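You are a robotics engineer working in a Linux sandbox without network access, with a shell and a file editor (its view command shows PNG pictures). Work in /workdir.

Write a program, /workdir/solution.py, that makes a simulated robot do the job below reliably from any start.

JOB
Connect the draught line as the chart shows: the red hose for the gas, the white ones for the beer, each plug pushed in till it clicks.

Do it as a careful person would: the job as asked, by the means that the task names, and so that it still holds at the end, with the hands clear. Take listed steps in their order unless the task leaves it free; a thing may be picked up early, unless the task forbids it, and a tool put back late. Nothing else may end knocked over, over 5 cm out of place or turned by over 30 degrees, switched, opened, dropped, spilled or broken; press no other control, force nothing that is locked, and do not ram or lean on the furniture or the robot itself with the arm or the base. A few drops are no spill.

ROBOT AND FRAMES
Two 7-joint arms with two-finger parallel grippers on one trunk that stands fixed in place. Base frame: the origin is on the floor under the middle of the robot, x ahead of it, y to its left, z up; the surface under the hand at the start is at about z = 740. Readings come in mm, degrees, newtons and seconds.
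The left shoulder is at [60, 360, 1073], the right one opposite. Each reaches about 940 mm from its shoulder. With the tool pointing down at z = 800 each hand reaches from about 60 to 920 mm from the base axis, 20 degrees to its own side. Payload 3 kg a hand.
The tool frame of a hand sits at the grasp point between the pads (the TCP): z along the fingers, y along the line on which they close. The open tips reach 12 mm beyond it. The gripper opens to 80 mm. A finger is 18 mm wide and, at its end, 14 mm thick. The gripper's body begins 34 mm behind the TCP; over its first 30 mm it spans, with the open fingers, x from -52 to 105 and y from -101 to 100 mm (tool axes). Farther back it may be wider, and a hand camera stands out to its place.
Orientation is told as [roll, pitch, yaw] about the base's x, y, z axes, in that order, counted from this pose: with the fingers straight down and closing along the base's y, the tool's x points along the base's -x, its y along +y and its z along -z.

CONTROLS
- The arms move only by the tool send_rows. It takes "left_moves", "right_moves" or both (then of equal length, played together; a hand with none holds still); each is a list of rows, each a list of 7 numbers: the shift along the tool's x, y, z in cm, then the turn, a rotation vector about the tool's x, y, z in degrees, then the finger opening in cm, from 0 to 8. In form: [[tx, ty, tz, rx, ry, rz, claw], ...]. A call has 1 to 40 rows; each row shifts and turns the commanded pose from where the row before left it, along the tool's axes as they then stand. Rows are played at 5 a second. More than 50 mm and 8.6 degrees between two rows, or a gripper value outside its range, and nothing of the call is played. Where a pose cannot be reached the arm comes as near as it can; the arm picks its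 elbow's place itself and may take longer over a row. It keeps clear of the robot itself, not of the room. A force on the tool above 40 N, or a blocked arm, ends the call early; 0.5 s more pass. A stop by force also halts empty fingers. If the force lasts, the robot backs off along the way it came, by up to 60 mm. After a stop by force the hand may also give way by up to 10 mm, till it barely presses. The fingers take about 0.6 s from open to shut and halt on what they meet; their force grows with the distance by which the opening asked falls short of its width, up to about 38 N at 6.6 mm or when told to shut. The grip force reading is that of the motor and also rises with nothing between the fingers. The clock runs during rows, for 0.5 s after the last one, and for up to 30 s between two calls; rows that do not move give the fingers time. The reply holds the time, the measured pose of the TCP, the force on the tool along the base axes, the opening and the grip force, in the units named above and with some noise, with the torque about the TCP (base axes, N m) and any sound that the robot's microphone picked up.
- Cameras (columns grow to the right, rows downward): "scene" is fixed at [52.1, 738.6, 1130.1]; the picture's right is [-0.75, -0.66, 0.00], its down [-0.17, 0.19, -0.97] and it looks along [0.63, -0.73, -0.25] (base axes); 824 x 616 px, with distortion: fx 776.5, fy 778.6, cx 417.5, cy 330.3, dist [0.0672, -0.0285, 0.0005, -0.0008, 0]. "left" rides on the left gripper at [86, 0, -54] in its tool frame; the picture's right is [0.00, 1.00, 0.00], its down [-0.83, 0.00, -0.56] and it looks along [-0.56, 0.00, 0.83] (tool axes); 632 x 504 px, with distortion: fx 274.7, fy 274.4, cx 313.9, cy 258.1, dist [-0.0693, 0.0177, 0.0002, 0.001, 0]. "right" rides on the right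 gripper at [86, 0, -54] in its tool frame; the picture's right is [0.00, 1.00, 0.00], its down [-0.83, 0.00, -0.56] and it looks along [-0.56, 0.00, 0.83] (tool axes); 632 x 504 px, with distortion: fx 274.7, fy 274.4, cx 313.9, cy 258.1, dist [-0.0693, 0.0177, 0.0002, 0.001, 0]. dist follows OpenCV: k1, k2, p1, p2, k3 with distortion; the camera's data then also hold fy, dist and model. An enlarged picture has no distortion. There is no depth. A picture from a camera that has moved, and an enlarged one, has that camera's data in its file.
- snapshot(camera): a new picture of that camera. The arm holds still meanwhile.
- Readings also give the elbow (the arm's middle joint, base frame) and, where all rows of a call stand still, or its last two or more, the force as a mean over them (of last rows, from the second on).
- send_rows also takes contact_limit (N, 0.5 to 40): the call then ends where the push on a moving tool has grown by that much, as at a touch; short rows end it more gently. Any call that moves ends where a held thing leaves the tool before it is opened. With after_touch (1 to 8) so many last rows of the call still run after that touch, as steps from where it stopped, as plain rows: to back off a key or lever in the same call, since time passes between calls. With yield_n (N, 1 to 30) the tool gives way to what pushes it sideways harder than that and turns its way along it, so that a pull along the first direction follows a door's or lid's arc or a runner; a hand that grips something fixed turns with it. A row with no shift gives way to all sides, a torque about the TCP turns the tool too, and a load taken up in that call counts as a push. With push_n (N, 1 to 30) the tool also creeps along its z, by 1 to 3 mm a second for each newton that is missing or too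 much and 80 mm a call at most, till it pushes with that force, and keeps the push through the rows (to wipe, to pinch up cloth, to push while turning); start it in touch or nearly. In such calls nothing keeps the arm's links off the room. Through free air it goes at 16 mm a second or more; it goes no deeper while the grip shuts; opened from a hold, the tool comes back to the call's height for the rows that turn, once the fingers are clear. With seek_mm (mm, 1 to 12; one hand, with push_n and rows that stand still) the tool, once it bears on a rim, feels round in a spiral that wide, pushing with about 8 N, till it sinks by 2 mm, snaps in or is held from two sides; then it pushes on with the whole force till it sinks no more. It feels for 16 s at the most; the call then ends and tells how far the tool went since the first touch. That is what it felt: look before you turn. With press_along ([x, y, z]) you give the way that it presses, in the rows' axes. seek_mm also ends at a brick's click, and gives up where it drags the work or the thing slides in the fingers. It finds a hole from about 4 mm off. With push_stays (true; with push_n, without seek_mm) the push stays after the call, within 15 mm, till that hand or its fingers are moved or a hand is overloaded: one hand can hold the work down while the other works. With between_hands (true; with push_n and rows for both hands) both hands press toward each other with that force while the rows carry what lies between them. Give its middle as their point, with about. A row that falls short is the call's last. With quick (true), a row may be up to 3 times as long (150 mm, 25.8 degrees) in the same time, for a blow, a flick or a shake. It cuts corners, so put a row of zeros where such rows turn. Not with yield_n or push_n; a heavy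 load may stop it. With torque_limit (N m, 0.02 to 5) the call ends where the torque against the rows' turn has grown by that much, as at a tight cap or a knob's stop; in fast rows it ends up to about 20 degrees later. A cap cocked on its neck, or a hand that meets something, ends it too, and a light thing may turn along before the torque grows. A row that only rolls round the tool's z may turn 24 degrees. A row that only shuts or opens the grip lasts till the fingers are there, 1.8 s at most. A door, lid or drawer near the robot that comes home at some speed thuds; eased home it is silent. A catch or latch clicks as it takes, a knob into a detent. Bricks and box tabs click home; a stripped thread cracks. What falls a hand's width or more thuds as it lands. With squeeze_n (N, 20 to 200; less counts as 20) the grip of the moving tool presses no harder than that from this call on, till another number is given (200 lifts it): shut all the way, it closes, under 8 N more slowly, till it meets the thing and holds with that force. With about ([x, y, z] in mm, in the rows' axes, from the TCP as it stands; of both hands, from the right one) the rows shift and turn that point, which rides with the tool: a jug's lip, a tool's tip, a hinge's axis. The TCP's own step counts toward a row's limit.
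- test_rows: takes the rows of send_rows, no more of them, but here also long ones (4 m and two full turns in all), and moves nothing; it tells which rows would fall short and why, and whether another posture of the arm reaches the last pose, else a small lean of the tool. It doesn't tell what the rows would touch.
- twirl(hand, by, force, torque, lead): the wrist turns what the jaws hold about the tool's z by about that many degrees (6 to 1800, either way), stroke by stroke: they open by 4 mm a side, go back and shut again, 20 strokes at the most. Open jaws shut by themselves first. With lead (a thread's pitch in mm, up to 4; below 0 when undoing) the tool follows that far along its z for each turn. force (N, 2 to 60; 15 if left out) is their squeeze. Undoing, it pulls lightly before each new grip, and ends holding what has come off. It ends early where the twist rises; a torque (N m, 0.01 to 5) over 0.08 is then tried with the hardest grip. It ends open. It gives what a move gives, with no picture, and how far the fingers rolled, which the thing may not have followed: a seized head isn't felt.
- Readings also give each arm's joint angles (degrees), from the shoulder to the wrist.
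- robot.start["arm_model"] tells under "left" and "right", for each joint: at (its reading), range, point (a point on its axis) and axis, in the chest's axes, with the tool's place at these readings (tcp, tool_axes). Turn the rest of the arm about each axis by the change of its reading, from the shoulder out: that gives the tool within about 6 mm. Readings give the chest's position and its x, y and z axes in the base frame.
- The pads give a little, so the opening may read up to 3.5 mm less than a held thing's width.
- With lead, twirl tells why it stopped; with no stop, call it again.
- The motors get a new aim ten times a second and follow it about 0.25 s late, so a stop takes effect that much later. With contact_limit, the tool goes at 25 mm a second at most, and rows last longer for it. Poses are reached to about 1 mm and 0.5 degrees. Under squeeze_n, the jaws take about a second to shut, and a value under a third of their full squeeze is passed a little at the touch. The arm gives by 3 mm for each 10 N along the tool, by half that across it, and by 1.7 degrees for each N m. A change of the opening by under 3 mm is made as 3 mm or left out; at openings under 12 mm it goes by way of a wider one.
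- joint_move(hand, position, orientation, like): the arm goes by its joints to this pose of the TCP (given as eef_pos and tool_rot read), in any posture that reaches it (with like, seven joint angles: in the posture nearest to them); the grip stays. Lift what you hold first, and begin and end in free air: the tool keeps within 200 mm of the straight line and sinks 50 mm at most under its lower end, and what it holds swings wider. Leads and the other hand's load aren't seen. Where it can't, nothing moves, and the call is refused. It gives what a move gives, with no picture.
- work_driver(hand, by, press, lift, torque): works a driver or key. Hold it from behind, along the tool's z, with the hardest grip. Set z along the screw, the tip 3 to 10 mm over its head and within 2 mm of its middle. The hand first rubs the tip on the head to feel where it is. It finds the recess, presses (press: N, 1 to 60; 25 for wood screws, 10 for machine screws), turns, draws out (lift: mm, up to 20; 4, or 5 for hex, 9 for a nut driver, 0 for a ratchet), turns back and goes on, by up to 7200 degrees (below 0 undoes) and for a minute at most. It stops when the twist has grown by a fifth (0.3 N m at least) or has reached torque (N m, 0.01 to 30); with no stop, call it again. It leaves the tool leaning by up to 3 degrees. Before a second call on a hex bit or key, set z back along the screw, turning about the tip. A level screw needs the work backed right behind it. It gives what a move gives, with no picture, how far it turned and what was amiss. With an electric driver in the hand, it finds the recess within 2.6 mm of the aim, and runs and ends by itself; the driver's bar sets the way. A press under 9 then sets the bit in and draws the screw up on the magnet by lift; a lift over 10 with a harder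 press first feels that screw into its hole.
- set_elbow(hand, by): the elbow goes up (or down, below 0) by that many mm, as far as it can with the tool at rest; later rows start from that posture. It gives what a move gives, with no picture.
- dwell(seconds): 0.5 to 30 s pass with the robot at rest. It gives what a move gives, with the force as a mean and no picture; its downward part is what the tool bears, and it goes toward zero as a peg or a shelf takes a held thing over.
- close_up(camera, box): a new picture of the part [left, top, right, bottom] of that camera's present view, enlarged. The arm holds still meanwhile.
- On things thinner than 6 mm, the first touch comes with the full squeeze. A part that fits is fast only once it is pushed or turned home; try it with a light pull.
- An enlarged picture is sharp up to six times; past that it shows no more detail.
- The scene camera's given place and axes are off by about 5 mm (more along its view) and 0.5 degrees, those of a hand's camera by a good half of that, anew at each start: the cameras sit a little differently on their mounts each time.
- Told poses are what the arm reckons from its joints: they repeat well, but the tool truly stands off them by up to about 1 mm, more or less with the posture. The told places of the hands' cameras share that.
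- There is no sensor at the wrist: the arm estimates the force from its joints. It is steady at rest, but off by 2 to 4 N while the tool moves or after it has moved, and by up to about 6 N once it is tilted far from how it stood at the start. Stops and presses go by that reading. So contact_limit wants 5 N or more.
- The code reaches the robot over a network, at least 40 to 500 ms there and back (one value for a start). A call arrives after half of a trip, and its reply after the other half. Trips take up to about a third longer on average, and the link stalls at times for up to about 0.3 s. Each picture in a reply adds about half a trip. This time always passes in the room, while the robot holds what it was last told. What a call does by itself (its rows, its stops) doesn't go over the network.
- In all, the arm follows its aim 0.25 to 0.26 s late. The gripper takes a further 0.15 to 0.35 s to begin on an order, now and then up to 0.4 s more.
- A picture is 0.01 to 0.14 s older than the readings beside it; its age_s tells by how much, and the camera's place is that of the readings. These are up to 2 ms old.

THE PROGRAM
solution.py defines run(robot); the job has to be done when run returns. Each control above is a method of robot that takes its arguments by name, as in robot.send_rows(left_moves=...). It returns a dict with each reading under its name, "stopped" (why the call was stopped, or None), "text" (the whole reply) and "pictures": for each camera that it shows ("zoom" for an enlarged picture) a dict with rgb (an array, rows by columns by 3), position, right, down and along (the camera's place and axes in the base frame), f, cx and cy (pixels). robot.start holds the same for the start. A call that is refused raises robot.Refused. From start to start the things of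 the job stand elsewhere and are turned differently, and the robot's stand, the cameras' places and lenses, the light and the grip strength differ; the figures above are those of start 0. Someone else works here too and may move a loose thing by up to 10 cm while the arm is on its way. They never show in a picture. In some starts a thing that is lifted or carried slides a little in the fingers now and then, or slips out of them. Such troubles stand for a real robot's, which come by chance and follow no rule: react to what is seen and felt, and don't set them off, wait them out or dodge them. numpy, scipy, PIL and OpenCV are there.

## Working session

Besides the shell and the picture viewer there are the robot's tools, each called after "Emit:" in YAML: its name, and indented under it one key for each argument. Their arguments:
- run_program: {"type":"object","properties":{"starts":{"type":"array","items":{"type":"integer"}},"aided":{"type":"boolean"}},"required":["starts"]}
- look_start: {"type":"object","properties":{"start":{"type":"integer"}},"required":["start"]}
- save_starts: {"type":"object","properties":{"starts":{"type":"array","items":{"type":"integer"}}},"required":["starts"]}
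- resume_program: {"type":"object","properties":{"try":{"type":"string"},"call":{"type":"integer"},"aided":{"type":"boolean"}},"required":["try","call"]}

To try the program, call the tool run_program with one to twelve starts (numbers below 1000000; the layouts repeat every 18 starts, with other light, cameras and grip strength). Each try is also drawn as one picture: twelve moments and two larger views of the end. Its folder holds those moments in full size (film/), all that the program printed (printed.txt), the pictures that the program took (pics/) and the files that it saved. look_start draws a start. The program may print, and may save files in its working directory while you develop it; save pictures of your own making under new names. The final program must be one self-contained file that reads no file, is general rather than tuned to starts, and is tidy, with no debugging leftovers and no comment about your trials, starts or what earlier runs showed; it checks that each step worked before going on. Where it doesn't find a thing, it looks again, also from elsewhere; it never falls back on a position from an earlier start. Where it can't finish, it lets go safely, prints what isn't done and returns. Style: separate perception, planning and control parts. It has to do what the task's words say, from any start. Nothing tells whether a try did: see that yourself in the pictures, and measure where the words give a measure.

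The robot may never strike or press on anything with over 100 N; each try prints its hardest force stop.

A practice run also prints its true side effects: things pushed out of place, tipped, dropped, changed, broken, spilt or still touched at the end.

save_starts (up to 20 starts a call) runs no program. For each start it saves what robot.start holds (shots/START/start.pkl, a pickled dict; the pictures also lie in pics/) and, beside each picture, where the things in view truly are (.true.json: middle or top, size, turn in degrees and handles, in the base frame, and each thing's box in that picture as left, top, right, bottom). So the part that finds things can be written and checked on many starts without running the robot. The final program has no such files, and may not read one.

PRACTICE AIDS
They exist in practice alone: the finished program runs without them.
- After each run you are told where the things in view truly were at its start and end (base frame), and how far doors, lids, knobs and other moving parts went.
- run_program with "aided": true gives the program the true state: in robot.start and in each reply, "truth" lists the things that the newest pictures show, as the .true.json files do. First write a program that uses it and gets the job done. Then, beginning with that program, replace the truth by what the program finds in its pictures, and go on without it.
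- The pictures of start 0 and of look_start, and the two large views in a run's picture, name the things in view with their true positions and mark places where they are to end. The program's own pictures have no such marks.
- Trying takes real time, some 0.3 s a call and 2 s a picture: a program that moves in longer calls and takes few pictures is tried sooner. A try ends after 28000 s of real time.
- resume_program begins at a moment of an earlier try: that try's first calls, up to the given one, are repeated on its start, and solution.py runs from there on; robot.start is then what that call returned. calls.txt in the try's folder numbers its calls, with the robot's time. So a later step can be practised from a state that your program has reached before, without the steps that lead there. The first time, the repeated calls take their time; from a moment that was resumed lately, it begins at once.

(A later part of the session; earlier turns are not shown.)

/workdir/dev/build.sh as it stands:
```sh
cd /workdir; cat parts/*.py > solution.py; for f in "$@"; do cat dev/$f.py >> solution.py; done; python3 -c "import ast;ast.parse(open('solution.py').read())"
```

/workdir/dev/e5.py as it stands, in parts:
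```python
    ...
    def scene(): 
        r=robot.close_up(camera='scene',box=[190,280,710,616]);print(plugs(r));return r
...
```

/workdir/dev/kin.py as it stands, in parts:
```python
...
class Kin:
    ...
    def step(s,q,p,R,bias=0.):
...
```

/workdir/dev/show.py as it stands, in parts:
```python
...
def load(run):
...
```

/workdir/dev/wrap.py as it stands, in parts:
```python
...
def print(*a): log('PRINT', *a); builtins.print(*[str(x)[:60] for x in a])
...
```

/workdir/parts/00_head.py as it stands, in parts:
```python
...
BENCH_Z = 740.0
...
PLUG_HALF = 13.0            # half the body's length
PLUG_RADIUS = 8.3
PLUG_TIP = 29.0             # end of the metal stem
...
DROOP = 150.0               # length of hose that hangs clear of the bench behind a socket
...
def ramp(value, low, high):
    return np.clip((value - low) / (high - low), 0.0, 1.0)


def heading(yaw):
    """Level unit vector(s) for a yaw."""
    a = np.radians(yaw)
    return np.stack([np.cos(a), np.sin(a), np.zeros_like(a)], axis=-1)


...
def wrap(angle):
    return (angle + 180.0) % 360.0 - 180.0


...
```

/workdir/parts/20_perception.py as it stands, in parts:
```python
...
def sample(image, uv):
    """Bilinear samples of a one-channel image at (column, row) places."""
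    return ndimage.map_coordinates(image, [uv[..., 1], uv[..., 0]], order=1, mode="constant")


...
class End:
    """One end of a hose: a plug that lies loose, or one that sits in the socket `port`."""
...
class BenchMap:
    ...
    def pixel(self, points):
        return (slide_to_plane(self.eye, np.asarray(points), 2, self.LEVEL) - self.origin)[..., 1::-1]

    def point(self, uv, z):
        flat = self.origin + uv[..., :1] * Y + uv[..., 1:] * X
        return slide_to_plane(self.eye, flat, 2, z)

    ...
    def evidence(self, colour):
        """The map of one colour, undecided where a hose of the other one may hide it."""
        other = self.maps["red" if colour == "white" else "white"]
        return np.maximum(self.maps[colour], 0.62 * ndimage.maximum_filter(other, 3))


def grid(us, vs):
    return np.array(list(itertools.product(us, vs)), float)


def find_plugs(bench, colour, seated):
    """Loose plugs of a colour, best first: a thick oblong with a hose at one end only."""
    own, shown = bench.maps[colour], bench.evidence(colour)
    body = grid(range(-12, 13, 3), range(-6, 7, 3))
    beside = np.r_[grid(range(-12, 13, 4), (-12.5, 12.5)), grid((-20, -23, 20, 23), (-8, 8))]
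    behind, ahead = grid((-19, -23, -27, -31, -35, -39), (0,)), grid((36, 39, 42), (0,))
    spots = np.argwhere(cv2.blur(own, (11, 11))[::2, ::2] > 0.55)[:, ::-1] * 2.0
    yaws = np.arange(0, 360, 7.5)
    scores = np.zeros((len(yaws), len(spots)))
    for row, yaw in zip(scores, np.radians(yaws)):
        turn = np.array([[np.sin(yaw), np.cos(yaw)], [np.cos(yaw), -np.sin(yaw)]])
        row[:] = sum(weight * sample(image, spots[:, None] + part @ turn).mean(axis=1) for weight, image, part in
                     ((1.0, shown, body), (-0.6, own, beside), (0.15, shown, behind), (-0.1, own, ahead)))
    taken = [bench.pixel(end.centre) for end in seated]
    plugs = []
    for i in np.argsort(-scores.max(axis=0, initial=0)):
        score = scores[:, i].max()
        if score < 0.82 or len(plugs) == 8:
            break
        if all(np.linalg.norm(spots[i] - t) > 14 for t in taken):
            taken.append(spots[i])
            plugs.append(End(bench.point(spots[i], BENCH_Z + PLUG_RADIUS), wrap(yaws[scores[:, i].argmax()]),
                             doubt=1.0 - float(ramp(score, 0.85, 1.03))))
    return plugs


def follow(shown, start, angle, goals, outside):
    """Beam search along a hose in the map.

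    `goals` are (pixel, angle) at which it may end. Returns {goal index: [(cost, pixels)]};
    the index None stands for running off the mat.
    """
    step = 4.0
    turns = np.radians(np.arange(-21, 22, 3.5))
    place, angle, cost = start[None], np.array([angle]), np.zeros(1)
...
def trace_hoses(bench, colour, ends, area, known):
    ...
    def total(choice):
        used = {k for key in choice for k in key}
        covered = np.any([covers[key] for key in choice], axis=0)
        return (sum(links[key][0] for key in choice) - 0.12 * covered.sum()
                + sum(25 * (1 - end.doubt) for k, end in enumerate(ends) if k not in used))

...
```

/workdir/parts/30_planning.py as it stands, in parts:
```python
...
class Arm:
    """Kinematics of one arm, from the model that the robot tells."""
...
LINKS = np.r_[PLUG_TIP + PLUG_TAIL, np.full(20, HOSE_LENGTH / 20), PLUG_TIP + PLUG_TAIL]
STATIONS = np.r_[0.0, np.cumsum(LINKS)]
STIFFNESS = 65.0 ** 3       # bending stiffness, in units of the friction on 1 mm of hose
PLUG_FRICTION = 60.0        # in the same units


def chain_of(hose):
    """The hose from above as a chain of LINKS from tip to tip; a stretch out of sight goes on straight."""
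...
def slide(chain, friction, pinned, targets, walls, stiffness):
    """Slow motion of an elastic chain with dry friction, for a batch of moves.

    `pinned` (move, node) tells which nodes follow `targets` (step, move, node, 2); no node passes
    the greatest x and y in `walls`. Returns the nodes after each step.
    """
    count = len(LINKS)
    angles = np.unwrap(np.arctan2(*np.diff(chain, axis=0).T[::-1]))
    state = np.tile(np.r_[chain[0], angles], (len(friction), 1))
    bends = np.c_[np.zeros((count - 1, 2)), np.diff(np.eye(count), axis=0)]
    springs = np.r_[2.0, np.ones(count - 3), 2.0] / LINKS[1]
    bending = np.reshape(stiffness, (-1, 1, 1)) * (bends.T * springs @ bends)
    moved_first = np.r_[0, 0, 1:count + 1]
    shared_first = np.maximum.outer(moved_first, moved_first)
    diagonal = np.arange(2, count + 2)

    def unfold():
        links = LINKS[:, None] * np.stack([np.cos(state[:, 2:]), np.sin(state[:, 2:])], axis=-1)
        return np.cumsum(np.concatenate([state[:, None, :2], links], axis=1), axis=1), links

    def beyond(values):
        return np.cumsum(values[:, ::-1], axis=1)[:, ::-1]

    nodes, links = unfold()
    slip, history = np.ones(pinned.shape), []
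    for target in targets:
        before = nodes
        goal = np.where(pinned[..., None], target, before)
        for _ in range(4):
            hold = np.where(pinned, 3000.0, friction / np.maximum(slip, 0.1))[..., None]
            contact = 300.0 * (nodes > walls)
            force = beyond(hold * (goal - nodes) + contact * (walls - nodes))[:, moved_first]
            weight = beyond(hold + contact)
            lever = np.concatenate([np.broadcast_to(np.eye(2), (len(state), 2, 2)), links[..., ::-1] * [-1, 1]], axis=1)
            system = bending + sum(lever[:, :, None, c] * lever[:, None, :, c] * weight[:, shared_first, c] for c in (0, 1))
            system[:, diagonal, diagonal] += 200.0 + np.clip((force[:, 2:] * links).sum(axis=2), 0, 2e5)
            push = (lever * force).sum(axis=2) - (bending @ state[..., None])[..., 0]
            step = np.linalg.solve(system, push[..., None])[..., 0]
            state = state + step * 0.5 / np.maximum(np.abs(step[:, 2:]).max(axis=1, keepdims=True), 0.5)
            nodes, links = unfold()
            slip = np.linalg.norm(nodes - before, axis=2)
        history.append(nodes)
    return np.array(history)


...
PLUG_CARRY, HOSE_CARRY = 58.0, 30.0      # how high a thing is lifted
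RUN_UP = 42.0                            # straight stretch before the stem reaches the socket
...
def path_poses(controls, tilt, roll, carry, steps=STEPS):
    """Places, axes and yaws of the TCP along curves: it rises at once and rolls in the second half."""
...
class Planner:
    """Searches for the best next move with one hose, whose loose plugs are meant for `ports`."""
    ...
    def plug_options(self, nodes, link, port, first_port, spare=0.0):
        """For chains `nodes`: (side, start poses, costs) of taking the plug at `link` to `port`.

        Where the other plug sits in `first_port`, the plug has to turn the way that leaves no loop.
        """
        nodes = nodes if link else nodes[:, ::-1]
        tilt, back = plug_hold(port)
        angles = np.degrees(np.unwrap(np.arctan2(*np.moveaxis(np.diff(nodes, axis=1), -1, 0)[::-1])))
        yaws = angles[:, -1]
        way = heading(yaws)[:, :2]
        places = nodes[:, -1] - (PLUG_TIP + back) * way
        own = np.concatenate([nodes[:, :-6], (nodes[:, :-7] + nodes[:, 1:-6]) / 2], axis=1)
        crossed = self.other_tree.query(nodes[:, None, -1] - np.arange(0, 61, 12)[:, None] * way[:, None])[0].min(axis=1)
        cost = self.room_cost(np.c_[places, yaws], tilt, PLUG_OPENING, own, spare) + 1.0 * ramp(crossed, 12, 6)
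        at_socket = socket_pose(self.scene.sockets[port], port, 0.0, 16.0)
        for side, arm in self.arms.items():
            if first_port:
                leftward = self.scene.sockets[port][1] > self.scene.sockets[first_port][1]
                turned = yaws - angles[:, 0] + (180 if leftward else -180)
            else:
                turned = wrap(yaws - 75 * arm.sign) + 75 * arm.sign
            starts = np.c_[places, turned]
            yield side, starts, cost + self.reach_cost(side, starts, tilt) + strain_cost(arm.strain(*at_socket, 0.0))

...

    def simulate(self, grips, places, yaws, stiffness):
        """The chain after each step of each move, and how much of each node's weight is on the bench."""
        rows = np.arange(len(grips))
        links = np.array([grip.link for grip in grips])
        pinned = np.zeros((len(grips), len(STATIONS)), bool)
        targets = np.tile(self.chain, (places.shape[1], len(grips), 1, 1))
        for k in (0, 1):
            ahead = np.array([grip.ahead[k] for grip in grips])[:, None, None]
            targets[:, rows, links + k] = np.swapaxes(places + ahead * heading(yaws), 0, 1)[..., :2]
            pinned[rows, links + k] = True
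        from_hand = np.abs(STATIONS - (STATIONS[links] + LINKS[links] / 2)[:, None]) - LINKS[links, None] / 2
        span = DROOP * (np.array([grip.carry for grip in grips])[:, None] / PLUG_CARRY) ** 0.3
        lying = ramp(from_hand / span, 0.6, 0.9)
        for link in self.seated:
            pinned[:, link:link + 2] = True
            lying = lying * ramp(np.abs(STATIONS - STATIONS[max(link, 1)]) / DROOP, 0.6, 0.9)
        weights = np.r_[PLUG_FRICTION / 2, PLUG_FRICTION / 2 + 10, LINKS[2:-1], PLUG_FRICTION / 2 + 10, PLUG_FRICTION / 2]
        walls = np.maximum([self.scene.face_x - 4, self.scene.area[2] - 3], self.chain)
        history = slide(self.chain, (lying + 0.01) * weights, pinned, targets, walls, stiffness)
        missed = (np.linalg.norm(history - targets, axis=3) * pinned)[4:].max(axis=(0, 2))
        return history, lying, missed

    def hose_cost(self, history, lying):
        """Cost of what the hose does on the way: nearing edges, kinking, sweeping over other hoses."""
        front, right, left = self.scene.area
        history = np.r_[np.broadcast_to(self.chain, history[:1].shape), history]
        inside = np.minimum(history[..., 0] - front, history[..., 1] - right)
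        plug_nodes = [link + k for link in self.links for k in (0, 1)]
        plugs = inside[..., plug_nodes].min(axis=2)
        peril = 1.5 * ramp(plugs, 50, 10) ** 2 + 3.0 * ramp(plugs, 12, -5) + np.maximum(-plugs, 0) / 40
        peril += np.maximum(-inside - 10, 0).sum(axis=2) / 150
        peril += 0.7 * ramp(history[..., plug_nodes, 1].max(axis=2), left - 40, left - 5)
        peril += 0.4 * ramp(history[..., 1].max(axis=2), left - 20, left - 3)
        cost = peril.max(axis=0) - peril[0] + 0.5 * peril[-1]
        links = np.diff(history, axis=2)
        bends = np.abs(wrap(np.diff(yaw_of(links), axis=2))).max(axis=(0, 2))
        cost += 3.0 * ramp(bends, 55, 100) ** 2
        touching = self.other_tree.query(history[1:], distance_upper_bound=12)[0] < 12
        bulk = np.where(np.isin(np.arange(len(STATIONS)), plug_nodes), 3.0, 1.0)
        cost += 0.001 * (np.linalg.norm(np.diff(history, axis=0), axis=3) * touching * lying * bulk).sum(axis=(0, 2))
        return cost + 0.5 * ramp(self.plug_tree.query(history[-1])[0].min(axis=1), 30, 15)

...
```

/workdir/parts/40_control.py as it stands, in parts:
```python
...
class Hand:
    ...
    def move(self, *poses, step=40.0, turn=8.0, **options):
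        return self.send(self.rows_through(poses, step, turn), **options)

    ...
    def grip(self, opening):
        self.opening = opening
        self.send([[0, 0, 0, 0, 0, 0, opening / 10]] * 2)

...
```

View /workdir/view/m.png

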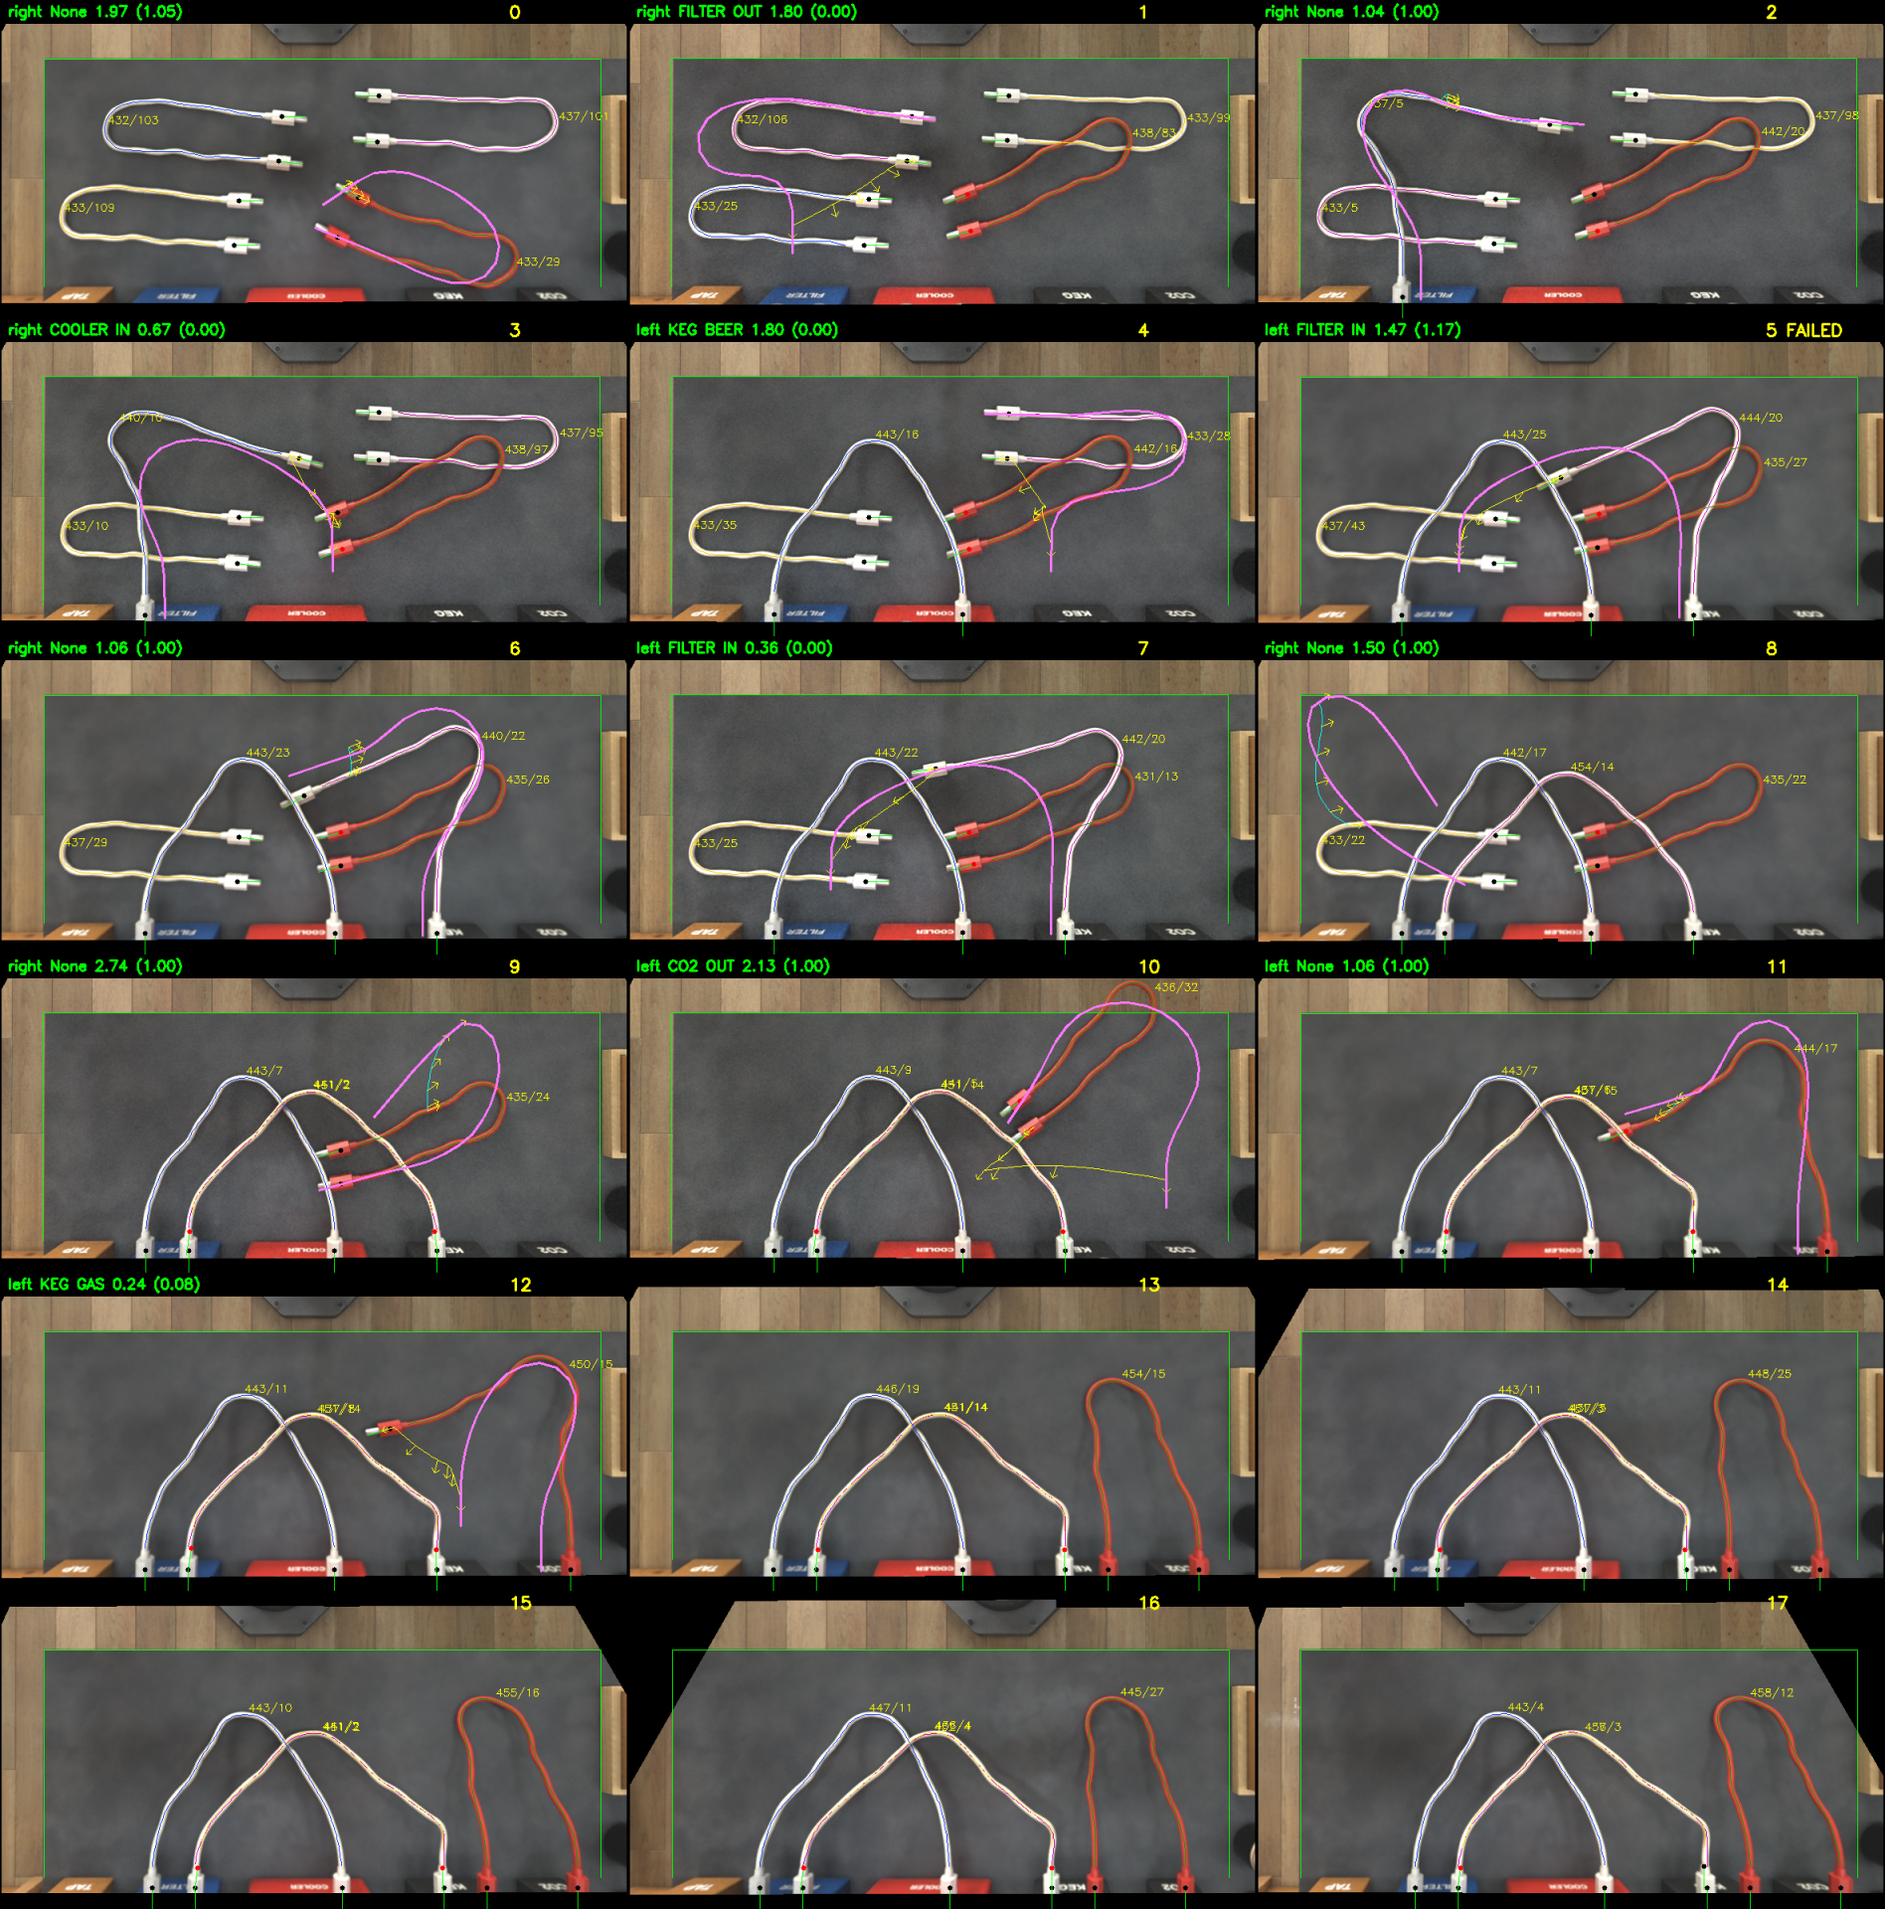

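```bash
cd /workdir && python3 - <<'E'
p='parts/30_planning.py';s=open(p).read()
s=s.replace('''PLUG_FRICTION = 60.0        # in the same units
''','''PLUG_FRICTION = 60.0        # in the same units
# At rest a hose is a U: how far it turns, in radians, from each link to the next.
REST_BENDS = np.pi * np.diff(ramp((STATIONS[:-1] + STATIONS[1:] - STATIONS[-1]) / 2, -44.0, 44.0))
''')
s=s.replace('''    `pinned` (move, node) tells which nodes follow `targets` (step, move, node, 2); no node passes
    the greatest x and y in `walls`. Returns the nodes after each step.''','''    `pinned` (step, move, node) tells which nodes follow `targets`; no node passes the greatest x
    and y in `walls`. Returns the nodes after each step.''')
s=s.replace('''    state = np.tile(np.r_[chain[0], angles], (len(friction), 1))
''','''    state = np.tile(np.r_[chain[0], angles], (pinned.shape[1], 1))
    rest = np.r_[0.0, 0.0, 0.0, np.cumsum(REST_BENDS) * np.sign(np.diff(angles) @ REST_BENDS)]
''')
s=s.replace('''    slip, history = np.ones(pinned.shape), []
    for target in targets:
        before = nodes
        goal = np.where(pinned[..., None], target, before)
        for _ in range(4):
            hold = np.where(pinned, 3000.0, friction / np.maximum(slip, 0.1))[..., None]''','''    slip, history = np.ones(pinned.shape[1:]), []
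    for drag, pins, target in zip(friction, pinned, targets):
        before = nodes
        goal = np.where(pins[..., None], target, before)
        for _ in range(4):
            hold = np.where(pins, 3000.0, drag / np.maximum(slip, 0.1))[..., None]''')
s=s.replace("(bending @ state[..., None])[..., 0]","(bending @ (state - rest)[..., None])[..., 0]")
a=s.index('    def simulate(self');b=s.index('    def hose_cost')
s=s[:a]+'''    def simulate(self, grips, places, yaws, stiffness):
        """Play the moves on the model: the path, then the push into the socket or the letting go.

        Returns the chain after each step, the share of each node's weight that is on the bench,
        and by how much the hose is too short for the move.
        """
        rows, ending = np.arange(len(grips)), np.arange(1, 6)[:, None] / 5
        links = np.array([grip.link for grip in grips])
        onward = ending * X * (RUN_UP + PLUG_TIP - PLUG_HALF) * bool(grips[0].port)
        places = np.concatenate([places, places[:, -1:] + onward], axis=1)
        yaws = np.pad(yaws, ((0, 0), (0, len(ending))), "edge")
        pinned = np.zeros((places.shape[1], len(grips), len(STATIONS)), bool)
        targets = np.tile(self.chain, pinned.shape[:2] + (1, 1))
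        for k in (0, 1):
            ahead = np.array([grip.ahead[k] for grip in grips])[:, None, None]
            targets[:, rows, links + k] = np.swapaxes(places + ahead * heading(yaws), 0, 1)[..., :2]
            pinned[:, rows, links + k] = True
        from_hand = np.abs(STATIONS - (STATIONS[links] + LINKS[links] / 2)[:, None]) - LINKS[links, None] / 2
        span = DROOP * (np.array([grip.carry for grip in grips])[:, None] / PLUG_CARRY) ** 0.3
        lying = np.tile(ramp(from_hand / span, *TOUCH_DOWN), (len(pinned), 1, 1))
        if not grips[0].port:
            pinned[-len(ending):], lying[-len(ending):] = False, 1.0
        for link in self.seated:
            pinned[..., link:link + 2] = True
            lying = lying * ramp(np.abs(STATIONS - STATIONS[max(link, 1)]) / DROOP, *TOUCH_DOWN)
        weights = np.r_[PLUG_FRICTION / 2, PLUG_FRICTION / 2 + 10, LINKS[2:-1], PLUG_FRICTION / 2 + 10, PLUG_FRICTION / 2]
        walls = np.maximum([self.scene.face_x - 4, self.scene.area[2] - 3], self.chain)
        history = slide(self.chain, (lying + AIR) * weights, pinned, targets, walls, stiffness)
        missed = (np.linalg.norm(history - targets, axis=3) * pinned)[4:].max(axis=(0, 2))
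        return history, lying, missed

'''+s[b:]
s=s.replace("# At rest a hose is a U","TOUCH_DOWN = (0.6, 0.9)\nAIR = 0.01\n# At rest a hose is a U")
open(p,'w').write(s)
E
cat > dev/cal.py <<'E'
__name__='x';exec(open('/workdir/dev/show.py').read())
def cases(runs):
    out=[]
    for run in runs:
        st,O=load(run);arms={s:Arm(st,s) for s in('left','right')}
        for k,(o,n) in enumerate(zip(O,O[1:])):
            m=o['move']
            if not m or not o['ok'] or None in m.hose.ends: continue
            g=m.grip
            same=[h for h in n['scene'].hoses if h.colour==m.hose.colour and None not in h.ends and max(e.doubt for e in h.ends)<.5]
            want=set(m.hose.ports)|({g.port} if g.port else set())
            same=[h for h in same if set(h.ports)==want]
            oth=[chain_of(h) for h in o['scene'].hoses if h is not m.hose and h.colour==m.hose.colour and set(h.ports)==want]
            if not same: continue
            dist=lambda a,b:min(np.abs(a-b).mean(),np.abs(a-b[::-1]).mean())
            h=max(same,key=lambda h:min([dist(chain_of(h),c) for c in oth]+[999]))
            if len(same)<=len(oth): continue
            out.append(dict(name=run[5:]+':%d'%k,P=Planner(o['scene'],m.hose,[],arms,[],None),m=m,obs=chain_of(h),o=o,n=n,second=len(want)==2))
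    return out
def predict(c,stiff):
    m=c['m'];g=m.grip;K=len(stiff)
    pl,ax,yw=path_poses(np.array([m.controls]*K),[g.tilt]*K,[g.roll]*K,[g.carry]*K)
    return c['P'].simulate([g]*K,pl,yw,np.array(stiff))[0][-1]
def err(c,pred):
    e=[np.linalg.norm(pred-o,axis=-1) for o in(c['obs'],c['obs'][::-1])]
    e=np.where((e[0].mean(-1)<e[1].mean(-1))[:,None],e[0],e[1])
    return e.mean(-1),e[:,[0,1,-2,-1]].max(-1)
E
cat > dev/t13.py <<'E'
exec(open('/workdir/dev/cal.py').read())
C=cases(sys.argv[1:]);L=np.array([60,80,100,120,140,170,200,250.])
for PLUG_FRICTION in(40,80,160,320):
  for TOUCH_DOWN in((.3,.6),(.6,.9),(.9,1.2)):
    E=np.array([err(c,predict(c,L**3)) for c in C if not c['second']])
    print(PLUG_FRICTION,TOUCH_DOWN,E[:,0].mean(0),E[:,1].mean(0))
E
export OMP_NUM_THREADS=1; python3 dev/t13.py runs/009_start0
```

```text
40 (0.3, 0.6) [31.7 30.3 24.3 19.  14.7  9.9 14.9 43.5] [ 50.4  47.9  37.7  30.6  25.   20.4  40.7 139. ]
40 (0.6, 0.9) [32.  30.  24.  18.9 14.7  9.9 14.9 44.1] [ 48.9  46.4  36.8  30.1  25.5  20.6  41.  139.9]
40 (0.9, 1.2) [32.4 28.9 22.7 18.4 14.7  9.7 15.4 45.5] [ 48.4  44.5  33.3  29.9  27.   20.7  42.1 142.6]
80 (0.3, 0.6) [31.7 30.5 25.6 20.3 16.2 10.8  8.5 36. ] [ 51.6  49.1  40.4  32.8  27.4  19.   16.5 111.6]
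80 (0.6, 0.9) [31.9 30.4 25.2 20.2 16.2 10.7  8.4 36.5] [ 49.   47.4  39.   32.3  27.3  19.   16.5 112.5]
80 (0.9, 1.2) [32.4 29.6 24.1 19.6 15.8 10.6  8.5 37.7] [ 48.7  46.   37.4  30.8  25.8  20.2  16.6 115.2]
160 (0.3, 0.6) [31.6 31.1 27.7 22.4 18.5 13.3  8.8 18.2] [52.9 50.9 44.3 35.8 30.7 23.8 16.3 44.7]
160 (0.6, 0.9) [31.8 31.2 27.3 22.2 18.4 13.3  8.7 18.5] [49.2 48.3 42.5 34.9 30.3 23.7 15.7 45.2]
160 (0.9, 1.2) [32.2 30.8 26.3 21.6 18.1 13.   8.4 19.4] [48.8 47.7 40.9 34.  29.7 21.6 15.4 47.4]
320 (0.3, 0.6) [31.6 31.3 30.2 25.6 21.5 16.8 12.3  7.2] [53.8 52.5 49.  41.1 34.6 28.8 22.8 12. ]
320 (0.6, 0.9) [31.8 31.4 29.9 25.4 21.4 16.8 12.3  7.1] [49.7 48.9 46.3 39.3 33.8 28.7 22.7 11.9]
320 (0.9, 1.2) [32.1 31.3 29.4 24.7 21.1 16.7 12.2  6.8] [48.9 48.6 45.5 38.4 33.3 28.5 22.1 10.3]
```

```bash
cd /workdir && awk '/^MOVE white right COOLER IN/,/^SCENE/' runs/009_start0/log.txt | cut -c1-260; grep -c snap runs/009_start0/log.txt; awk '/^MOVE red left CO2/,/^SCENE/' runs/009_start0/log.txt | cut -c1-260 | tail -12;  awk '/^MOVE white right None link 13/,/^SCENE/' runs/009_start0/log.txt | cut -c1-260 | tail -9
```

```text
MOVE white right COOLER IN link 21 [503.1 -16.2  75. ] cost 0.67 0.00 [606.7  37.8   0. ]
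   133.8 r [503.2 -16.1 990.2] [0.0, 0.1, 75.1] F [1.5, 2.3, 1.0] w 18.0 J [35, 7, 2, 121, 0, 51, -36]
   135.0 r [503.6 -16.4 880.2] [0.0, 0.2, 75.1] F [-2.8, -0.6, 1.3] w 25.8 J [37, 18, 0, 124, 0, 36, -37]
   FIT [507.3  -2.6 748.3] 75.9 from [506.4  -3.7 748.3] 75.0 q 0.90
   137.4 r [503.4 -14.5 811.4] [0.1, -30.0, 76.0] F [-0.9, 0.4, 0.0] w 25.8 J [-4, 35, 43, 133, 38, -3, -86]
   FIT [506.8  -2.9 748.6] 75.6 from [507.3  -2.6 748.3] 75.9 q 0.89
   141.5 r [503.9 -15.3 756.3] [0.1, -30.0, 75.5] F [1.1, -0.8, 1.1] w 25.8 J [-4, 46, 42, 130, 35, -9, -88]
   142.9 r [503.9 -15.3 756.4] [0.1, -30.0, 75.5] F [1.1, -0.7, 1.1] w 15.9 J [-4, 46, 42, 130, 35, -9, -88]
   148.9 r [606.7  38.5 814.8] [0.2, -30.1, -0.3] F [0.1, -3.2, -0.4] w 15.9 J [86, 57, -47, 108, 54, 14, 10]
   149.9 r [628.9  38.3 799.9] [0.2, -30.0, -0.1] F [0.4, -2.1, -0.2] w 15.9 J [82, 60, -45, 103, 54, 14, 9]
   151.2 r [645.1  37.9 799.9] [0.1, -30.0, 0.0] F [0.5, -1.4, 0.8] w 15.9 J [81, 62, -46, 100, 55, 16, 8]
   155.8 r [664.9  37.8 800.4] [-0.9, -28.8, 0.5] F [1.3, -0.6, -0.2] w 15.6 J [78, 63, -46, 96, 52, 20, 10] the right tool went since the first touch: [11.4, 0.1, 0.6] heard: snap stopped in row 5 (right hand): it sank and bears again, or is held from two sid
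   157.2 r [664.9  37.8 800.4] [-0.9, -28.8, 0.5] F [1.5, -0.4, 0.3] w 25.8 J [78, 63, -46, 96, 52, 20, 10]
   158.6 r [640.9  38.6 843.9] [-0.9, -28.8, 0.5] F [0.9, 0.1, 1.5] w 25.8 J [84, 57, -50, 103, 50, 21, 11]
   160.0 r [641.4  38.5 990. ] [-0.9, -28.7, 0.5] F [-0.2, -0.1, -1.7] w 25.8 J [94, 47, -66, 105, 40, 34, 14]
   162.7 r [ 553.6   14.6 1097.8] [0.1, 8.1, 0.0] F [0.0, -0.3, 0.6] w 25.8 J [35, 15, 0, 92, 4, 78, 34]
SCENE ('FILTER OUT', 'COOLER IN') [('r', [], 442, 16, True), ('w', ['FILTER OUT', 'COOLER IN'], 443, 16, True), ('w', [], 433, 28, True), ('w', [], 433, 35, True)]
6
   FIT [548.  123.1 749.3] -55.6 from [548.7 122.7 748.3] -55.6 q 0.99
   355.6 l [544.  127.9 756. ] [0.0, -25.0, -55.5] F [-0.2, -0.7, 0.7] w 25.8 J [-8, 40, 34, 136, 25, -12, -66]
   357.0 l [544.  127.8 756.1] [0.0, -25.0, -55.5] F [-0.1, -1.0, 0.7] w 15.6 J [-8, 40, 34, 136, 25, -12, -66]
   363.6 l [612.8 296.4 813.6] [30.3, -21.9, -12.4] F [0.5, -0.8, -0.8] w 15.6 J [75, 54, -53, 132, 46, 5, -13]
   364.6 l [634.1 295.7 799.6] [30.3, -21.9, -12.5] F [-0.8, -0.5, -0.1] w 15.6 J [71, 56, -51, 127, 46, 5, -13]
   365.9 l [651.5 295.9 799.4] [30.3, -21.9, -12.5] F [-0.4, -0.3, -0.8] w 15.6 J [70, 58, -51, 124, 45, 7, -12]
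   370.9 l [671.4 296.  799.1] [30.6, -21.1, -11.8] F [-1.8, 0.7, -1.2] w 15.6 J [68, 60, -52, 120, 43, 11, -10] the left tool went since the first touch: [11.3, -0.3, 0.3] heard: snap stopped in row 5 (left hand): it sank and bears again, or is held from two 
   372.1 l [671.4 296.  799.1] [30.6, -21.1, -11.8] F [-1.0, -0.2, -0.9] w 25.5 J [68, 60, -52, 120, 43, 11, -10]
   373.5 l [651.4 274.8 838.8] [30.5, -21.1, -11.7] F [0.3, -0.5, -0.7] w 25.5 J [77, 57, -58, 125, 41, 14, -8]
   374.9 l [652.3 274.4 990.2] [30.4, -21.0, -11.8] F [0.0, -1.3, -1.1] w 25.5 J [91, 49, -81, 126, 32, 29, -10]
   378.3 l [ 551.    11.6 1095.2] [-0.3, 7.9, 0.1] F [-0.4, -0.3, 0.2] w 25.5 J [34, 12, -1, 97, 5, 76, 32]
SCENE ('FILTER OUT', 'COOLER IN', 'KEG BEER', 'FILTER IN', 'CO2 OUT') [('r', ['CO2 OUT'], 444, 17, True), ('w', ['FILTER OUT', 'COOLER IN'], 443, 7, True), ('w', ['KEG BEER', 'FILTER IN'], 451, 15, True), ('w', [], 437, 6, True)]
   296.9 r [ 567.7 -264.4  808.4] [0.0, 0.1, 97.0] F [-0.6, 0.8, -1.1] w 18.0 J [10, 22, 0, 133, 0, 24, -85]
   300.1 r [ 568.  -264.4  753. ] [0.0, 0.1, 97.0] F [-2.1, 0.5, 2.2] w 18.0 J [9, 31, 0, 131, -1, 17, -85]
   301.5 r [ 568.  -264.3  753. ] [0.0, 0.1, 97.0] F [-2.0, 0.6, 2.4] w 4.8 J [9, 31, 0, 131, -1, 17, -85]
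   305.7 r [ 411.9 -302.1  783.5] [0.0, 0.0, 127.3] F [0.2, -0.6, 0.1] w 4.8 J [0, 12, 5, 161, -12, 6, -109]
   307.4 r [ 412.6 -302.4  756.5] [0.0, 0.0, 127.2] F [-3.1, -0.9, 0.4] w 4.8 J [4, 18, 1, 159, -14, 1, -107]
   308.8 r [ 412.3 -302.6  756.4] [0.0, 0.1, 127.6] F [-3.5, -1.4, -0.3] w 18.0 J [4, 18, 0, 159, -14, 1, -107]
   310.6 r [ 412.2 -302.2  989.5] [-0.1, 0.1, 127.6] F [-1.2, 0.0, 0.5] w 18.0 J [0, -27, 9, 159, 5, 48, -122]
   315.1 r [ 553.9   14.8 1097.4] [0.0, 8.0, 0.1] F [-2.5, -0.7, 0.9] w 18.0 J [33, 15, 2, 92, 4, 78, 34] heard: thud
SCENE ('FILTER OUT', 'COOLER IN', 'KEG BEER', 'FILTER IN') [('r', [], 435, 24, True), ('w', ['FILTER OUT', 'COOLER IN'], 443, 7, True), ('w', ['KEG BEER', 'FILTER IN'], 451, 2, True), ('w', [], 441, 2, True)]
```

```bash
cd /workdir && python3 - <<'E'
p='parts/30_planning.py';s=open(p).read()
s=s.replace('''    rest = np.r_[0.0, 0.0, 0.0, np.cumsum(REST_BENDS) * np.sign(np.diff(angles) @ REST_BENDS)]
''','''    sprung = np.pi * np.sign(np.diff(angles) @ U_BEND) - (angles[-1] - angles[0])
    rest = np.r_[0.0, 0.0, angles + sprung * np.r_[0.0, np.cumsum(U_BEND)]]
''')
s=s.replace('''# At rest a hose is a U: how far it turns, in radians, from each link to the next.
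REST_BENDS = np.pi * np.diff(ramp((STATIONS[:-1] + STATIONS[1:] - STATIONS[-1]) / 2, -44.0, 44.0))
''','''# At rest a hose makes a half turn: the share of it that falls on each joint between two links.
U_BEND = np.diff(ramp((STATIONS[:-1] + STATIONS[1:] - STATIONS[-1]) / 2, -U_HALF, U_HALF))
''').replace("TOUCH_DOWN = (0.6, 0.9)","U_HALF = 60.0\nTOUCH_DOWN = (0.7, 1.1)")
s=s.replace("STIFFNESS = 65.0 ** 3 ","STIFFNESS = 200.0 ** 3").replace("PLUG_FRICTION = 60.0 ","PLUG_FRICTION = 140.0")
s=s.replace("peril += np.maximum(-inside - 10, 0).sum(axis=2) / 150","peril += np.maximum(10 - inside, 0).sum(axis=2) / (150 if self.seated else 50)")
s=s.replace("(np.linalg.norm(np.diff(history, axis=0), axis=3) * touching * lying * bulk)","(np.linalg.norm(np.diff(history, axis=0), axis=3) * touching * lying * bulk)")
s=s.replace("+ 1.0 * ramp(crossed, 12, 6)","+ 1.5 * ramp(crossed, 12, 6)")
s=s.replace("system[:, diagonal, diagonal] += 200.0 + np.clip((force[:, 2:] * links).sum(axis=2), 0, 2e5)","system[:, diagonal, diagonal] += 200.0 + np.clip((force[:, 2:] * links).sum(axis=2), 0, 1e6)")
s=s.replace("np.where(pins, 3000.0,","np.where(pins, 3e4,").replace("contact = 300.0 *","contact = 1000.0 *")
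open(p,'w').write(s)
p='parts/20_perception.py';s=open(p).read()
a=s.index('def find_plugs');b=s.index('def follow')
s=s[:a]+'''def find_plugs(bench, colour, seated):
    """Loose plugs of a colour, best first: a thick oblong with a hose at one end only."""
    own, shown = bench.maps[colour], bench.evidence(colour)
    body = grid(range(-10, 11, 4), range(-6, 7, 3))
    beside = np.r_[grid(range(-12, 13, 4), (-12.5, 12.5)), grid((-18, -22, 18, 22), (-8, 8))]
    behind, ahead = grid((-19, -23, -27, -31, -35, -39), (0,)), grid((35, 38, 41), (0,))
    shape = ((1.0, shown, body), (-0.6, own, beside), (0.15, shown, behind), (-0.1, own, ahead))
    edges = ((1.0, shown, np.r_[grid(range(-12, 13, 3), (-7, 7)), grid((-12, 12), (-5, -6, 5, 6))]),
             (-1.0, own, np.r_[grid(range(-12, 13, 3), (-10, 10)), grid((-15.5, 15.5), (-6.5, -7.5, 6.5, 7.5))]))

    def best_yaws(pattern, spots, yaws):
        turns = [np.array([[np.sin(a), np.cos(a)], [np.cos(a), -np.sin(a)]]) for a in np.radians(yaws)]
        scores = np.array([sum(weight * sample(image, spots[:, None] + part @ turn).mean(axis=1)
                               for weight, image, part in pattern) for turn in turns])
        return scores.max(axis=0), yaws[scores.argmax(axis=0)]

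    spots = np.argwhere(cv2.blur(own, (11, 11))[::2, ::2] > 0.55)[:, ::-1] * 2.0
    scores, yaws = best_yaws(shape, spots, np.arange(0, 360, 7.5))
    taken = [bench.pixel(point) for end in seated for point in (end.centre, end.tail)]
    plugs = []
    for i in np.argsort(-scores):
        if scores[i] < 0.82 or len(plugs) == 8:
            break
        if all(np.linalg.norm(spots[i] - t) > 15 for t in taken):
            near = spots[i] + grid(range(-5, 6), range(-5, 6))
            fits, turns = best_yaws(edges, near, yaws[i] + np.arange(-10, 11, 2.0))
            plugs.append(End(bench.point(near[fits.argmax()], BENCH_Z + PLUG_RADIUS), wrap(turns[fits.argmax()]),
                             doubt=1.0 - float(ramp(scores[i], 0.85, 1.03))))
            taken += [spots[i], bench.pixel(plugs[-1].tail + 6 * heading(plugs[-1].yaw))]
    return plugs


'''+s[b:]
s=s.replace('''        covered = np.any([covers[key] for key in choice], axis=0)
        return (sum(links[key][0] for key in choice) - 0.12 * covered.sum()
''','''        times = np.sum([covers[key] for key in choice], axis=0)
        return (sum(links[key][0] for key in choice) - 0.12 * (times > 0).sum() + 0.03 * (times > 1).sum()
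''')
open(p,'w').write(s)
E
cat > dev/t13.py <<'E'
exec(open('/workdir/dev/cal.py').read())
C=cases(sys.argv[1:]);L=np.array([120,140,170,200,230,260,300,350.])
for PLUG_FRICTION in(60,140,320):
  for U in(44,100,200):
    U_BEND = np.diff(ramp((STATIONS[:-1] + STATIONS[1:] - STATIONS[-1]) / 2, -U, U))
    E=np.array([err(c,predict(c,L**3)) for c in C if not c['second']])
    print(PLUG_FRICTION,U,E[:,0].mean(0),E[:,1].mean(0))
E
export OMP_NUM_THREADS=1; python3 dev/t13.py runs/009_start0; sh dev/build.sh wrap
```

```text
60 44 [19.7 16.1 15.  22.2 33.9 42.6 46.8 47.6] [ 36.1  31.6  38.3  85.2 129.4 160.3 175.  177. ]
60 100 [19.5 15.9 11.8 14.3 28.3 38.8 44.9 45.7] [ 36.6  31.2  29.6  57.5 112.6 150.  170.4 174.7]
60 200 [19.1 16.2 12.   8.9 17.1 32.2 43.4 45.9] [ 35.5  33.8  31.6  29.4  65.6 116.7 150.6 158.8]
140 44 [21.2 18.  14.  13.7 21.1 34.3 44.3 47.2] [ 38.   34.3  28.2  35.1  74.7 125.3 162.3 175. ]
140 100 [20.9 17.9 13.1  9.4 13.  27.9 40.5 45.4] [ 38.1  34.4  27.8  24.6  47.8 106.4 153.1 170.9]
140 200 [20.7 17.7 13.7  9.5  8.  17.  35.6 44.8] [ 36.7  31.4  29.1  25.1  23.3  58.9 123.2 152.5]
320 44 [23.5 20.5 17.1 13.8 12.7 15.  30.5 43.4] [ 40.9  37.4  33.5  27.6  25.4  42.  104.8 156.6]
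320 100 [23.2 20.3 16.6 12.8  8.8  8.8 22.8 39.3] [ 40.9  37.4  33.3  27.6  18.9  25.1  81.  146. ]
320 200 [23.1 20.3 17.  13.2  9.2  6.6 13.7 34. ] [ 40.4  36.6  31.4  26.3  21.9  18.3  40.8 113.9]
```

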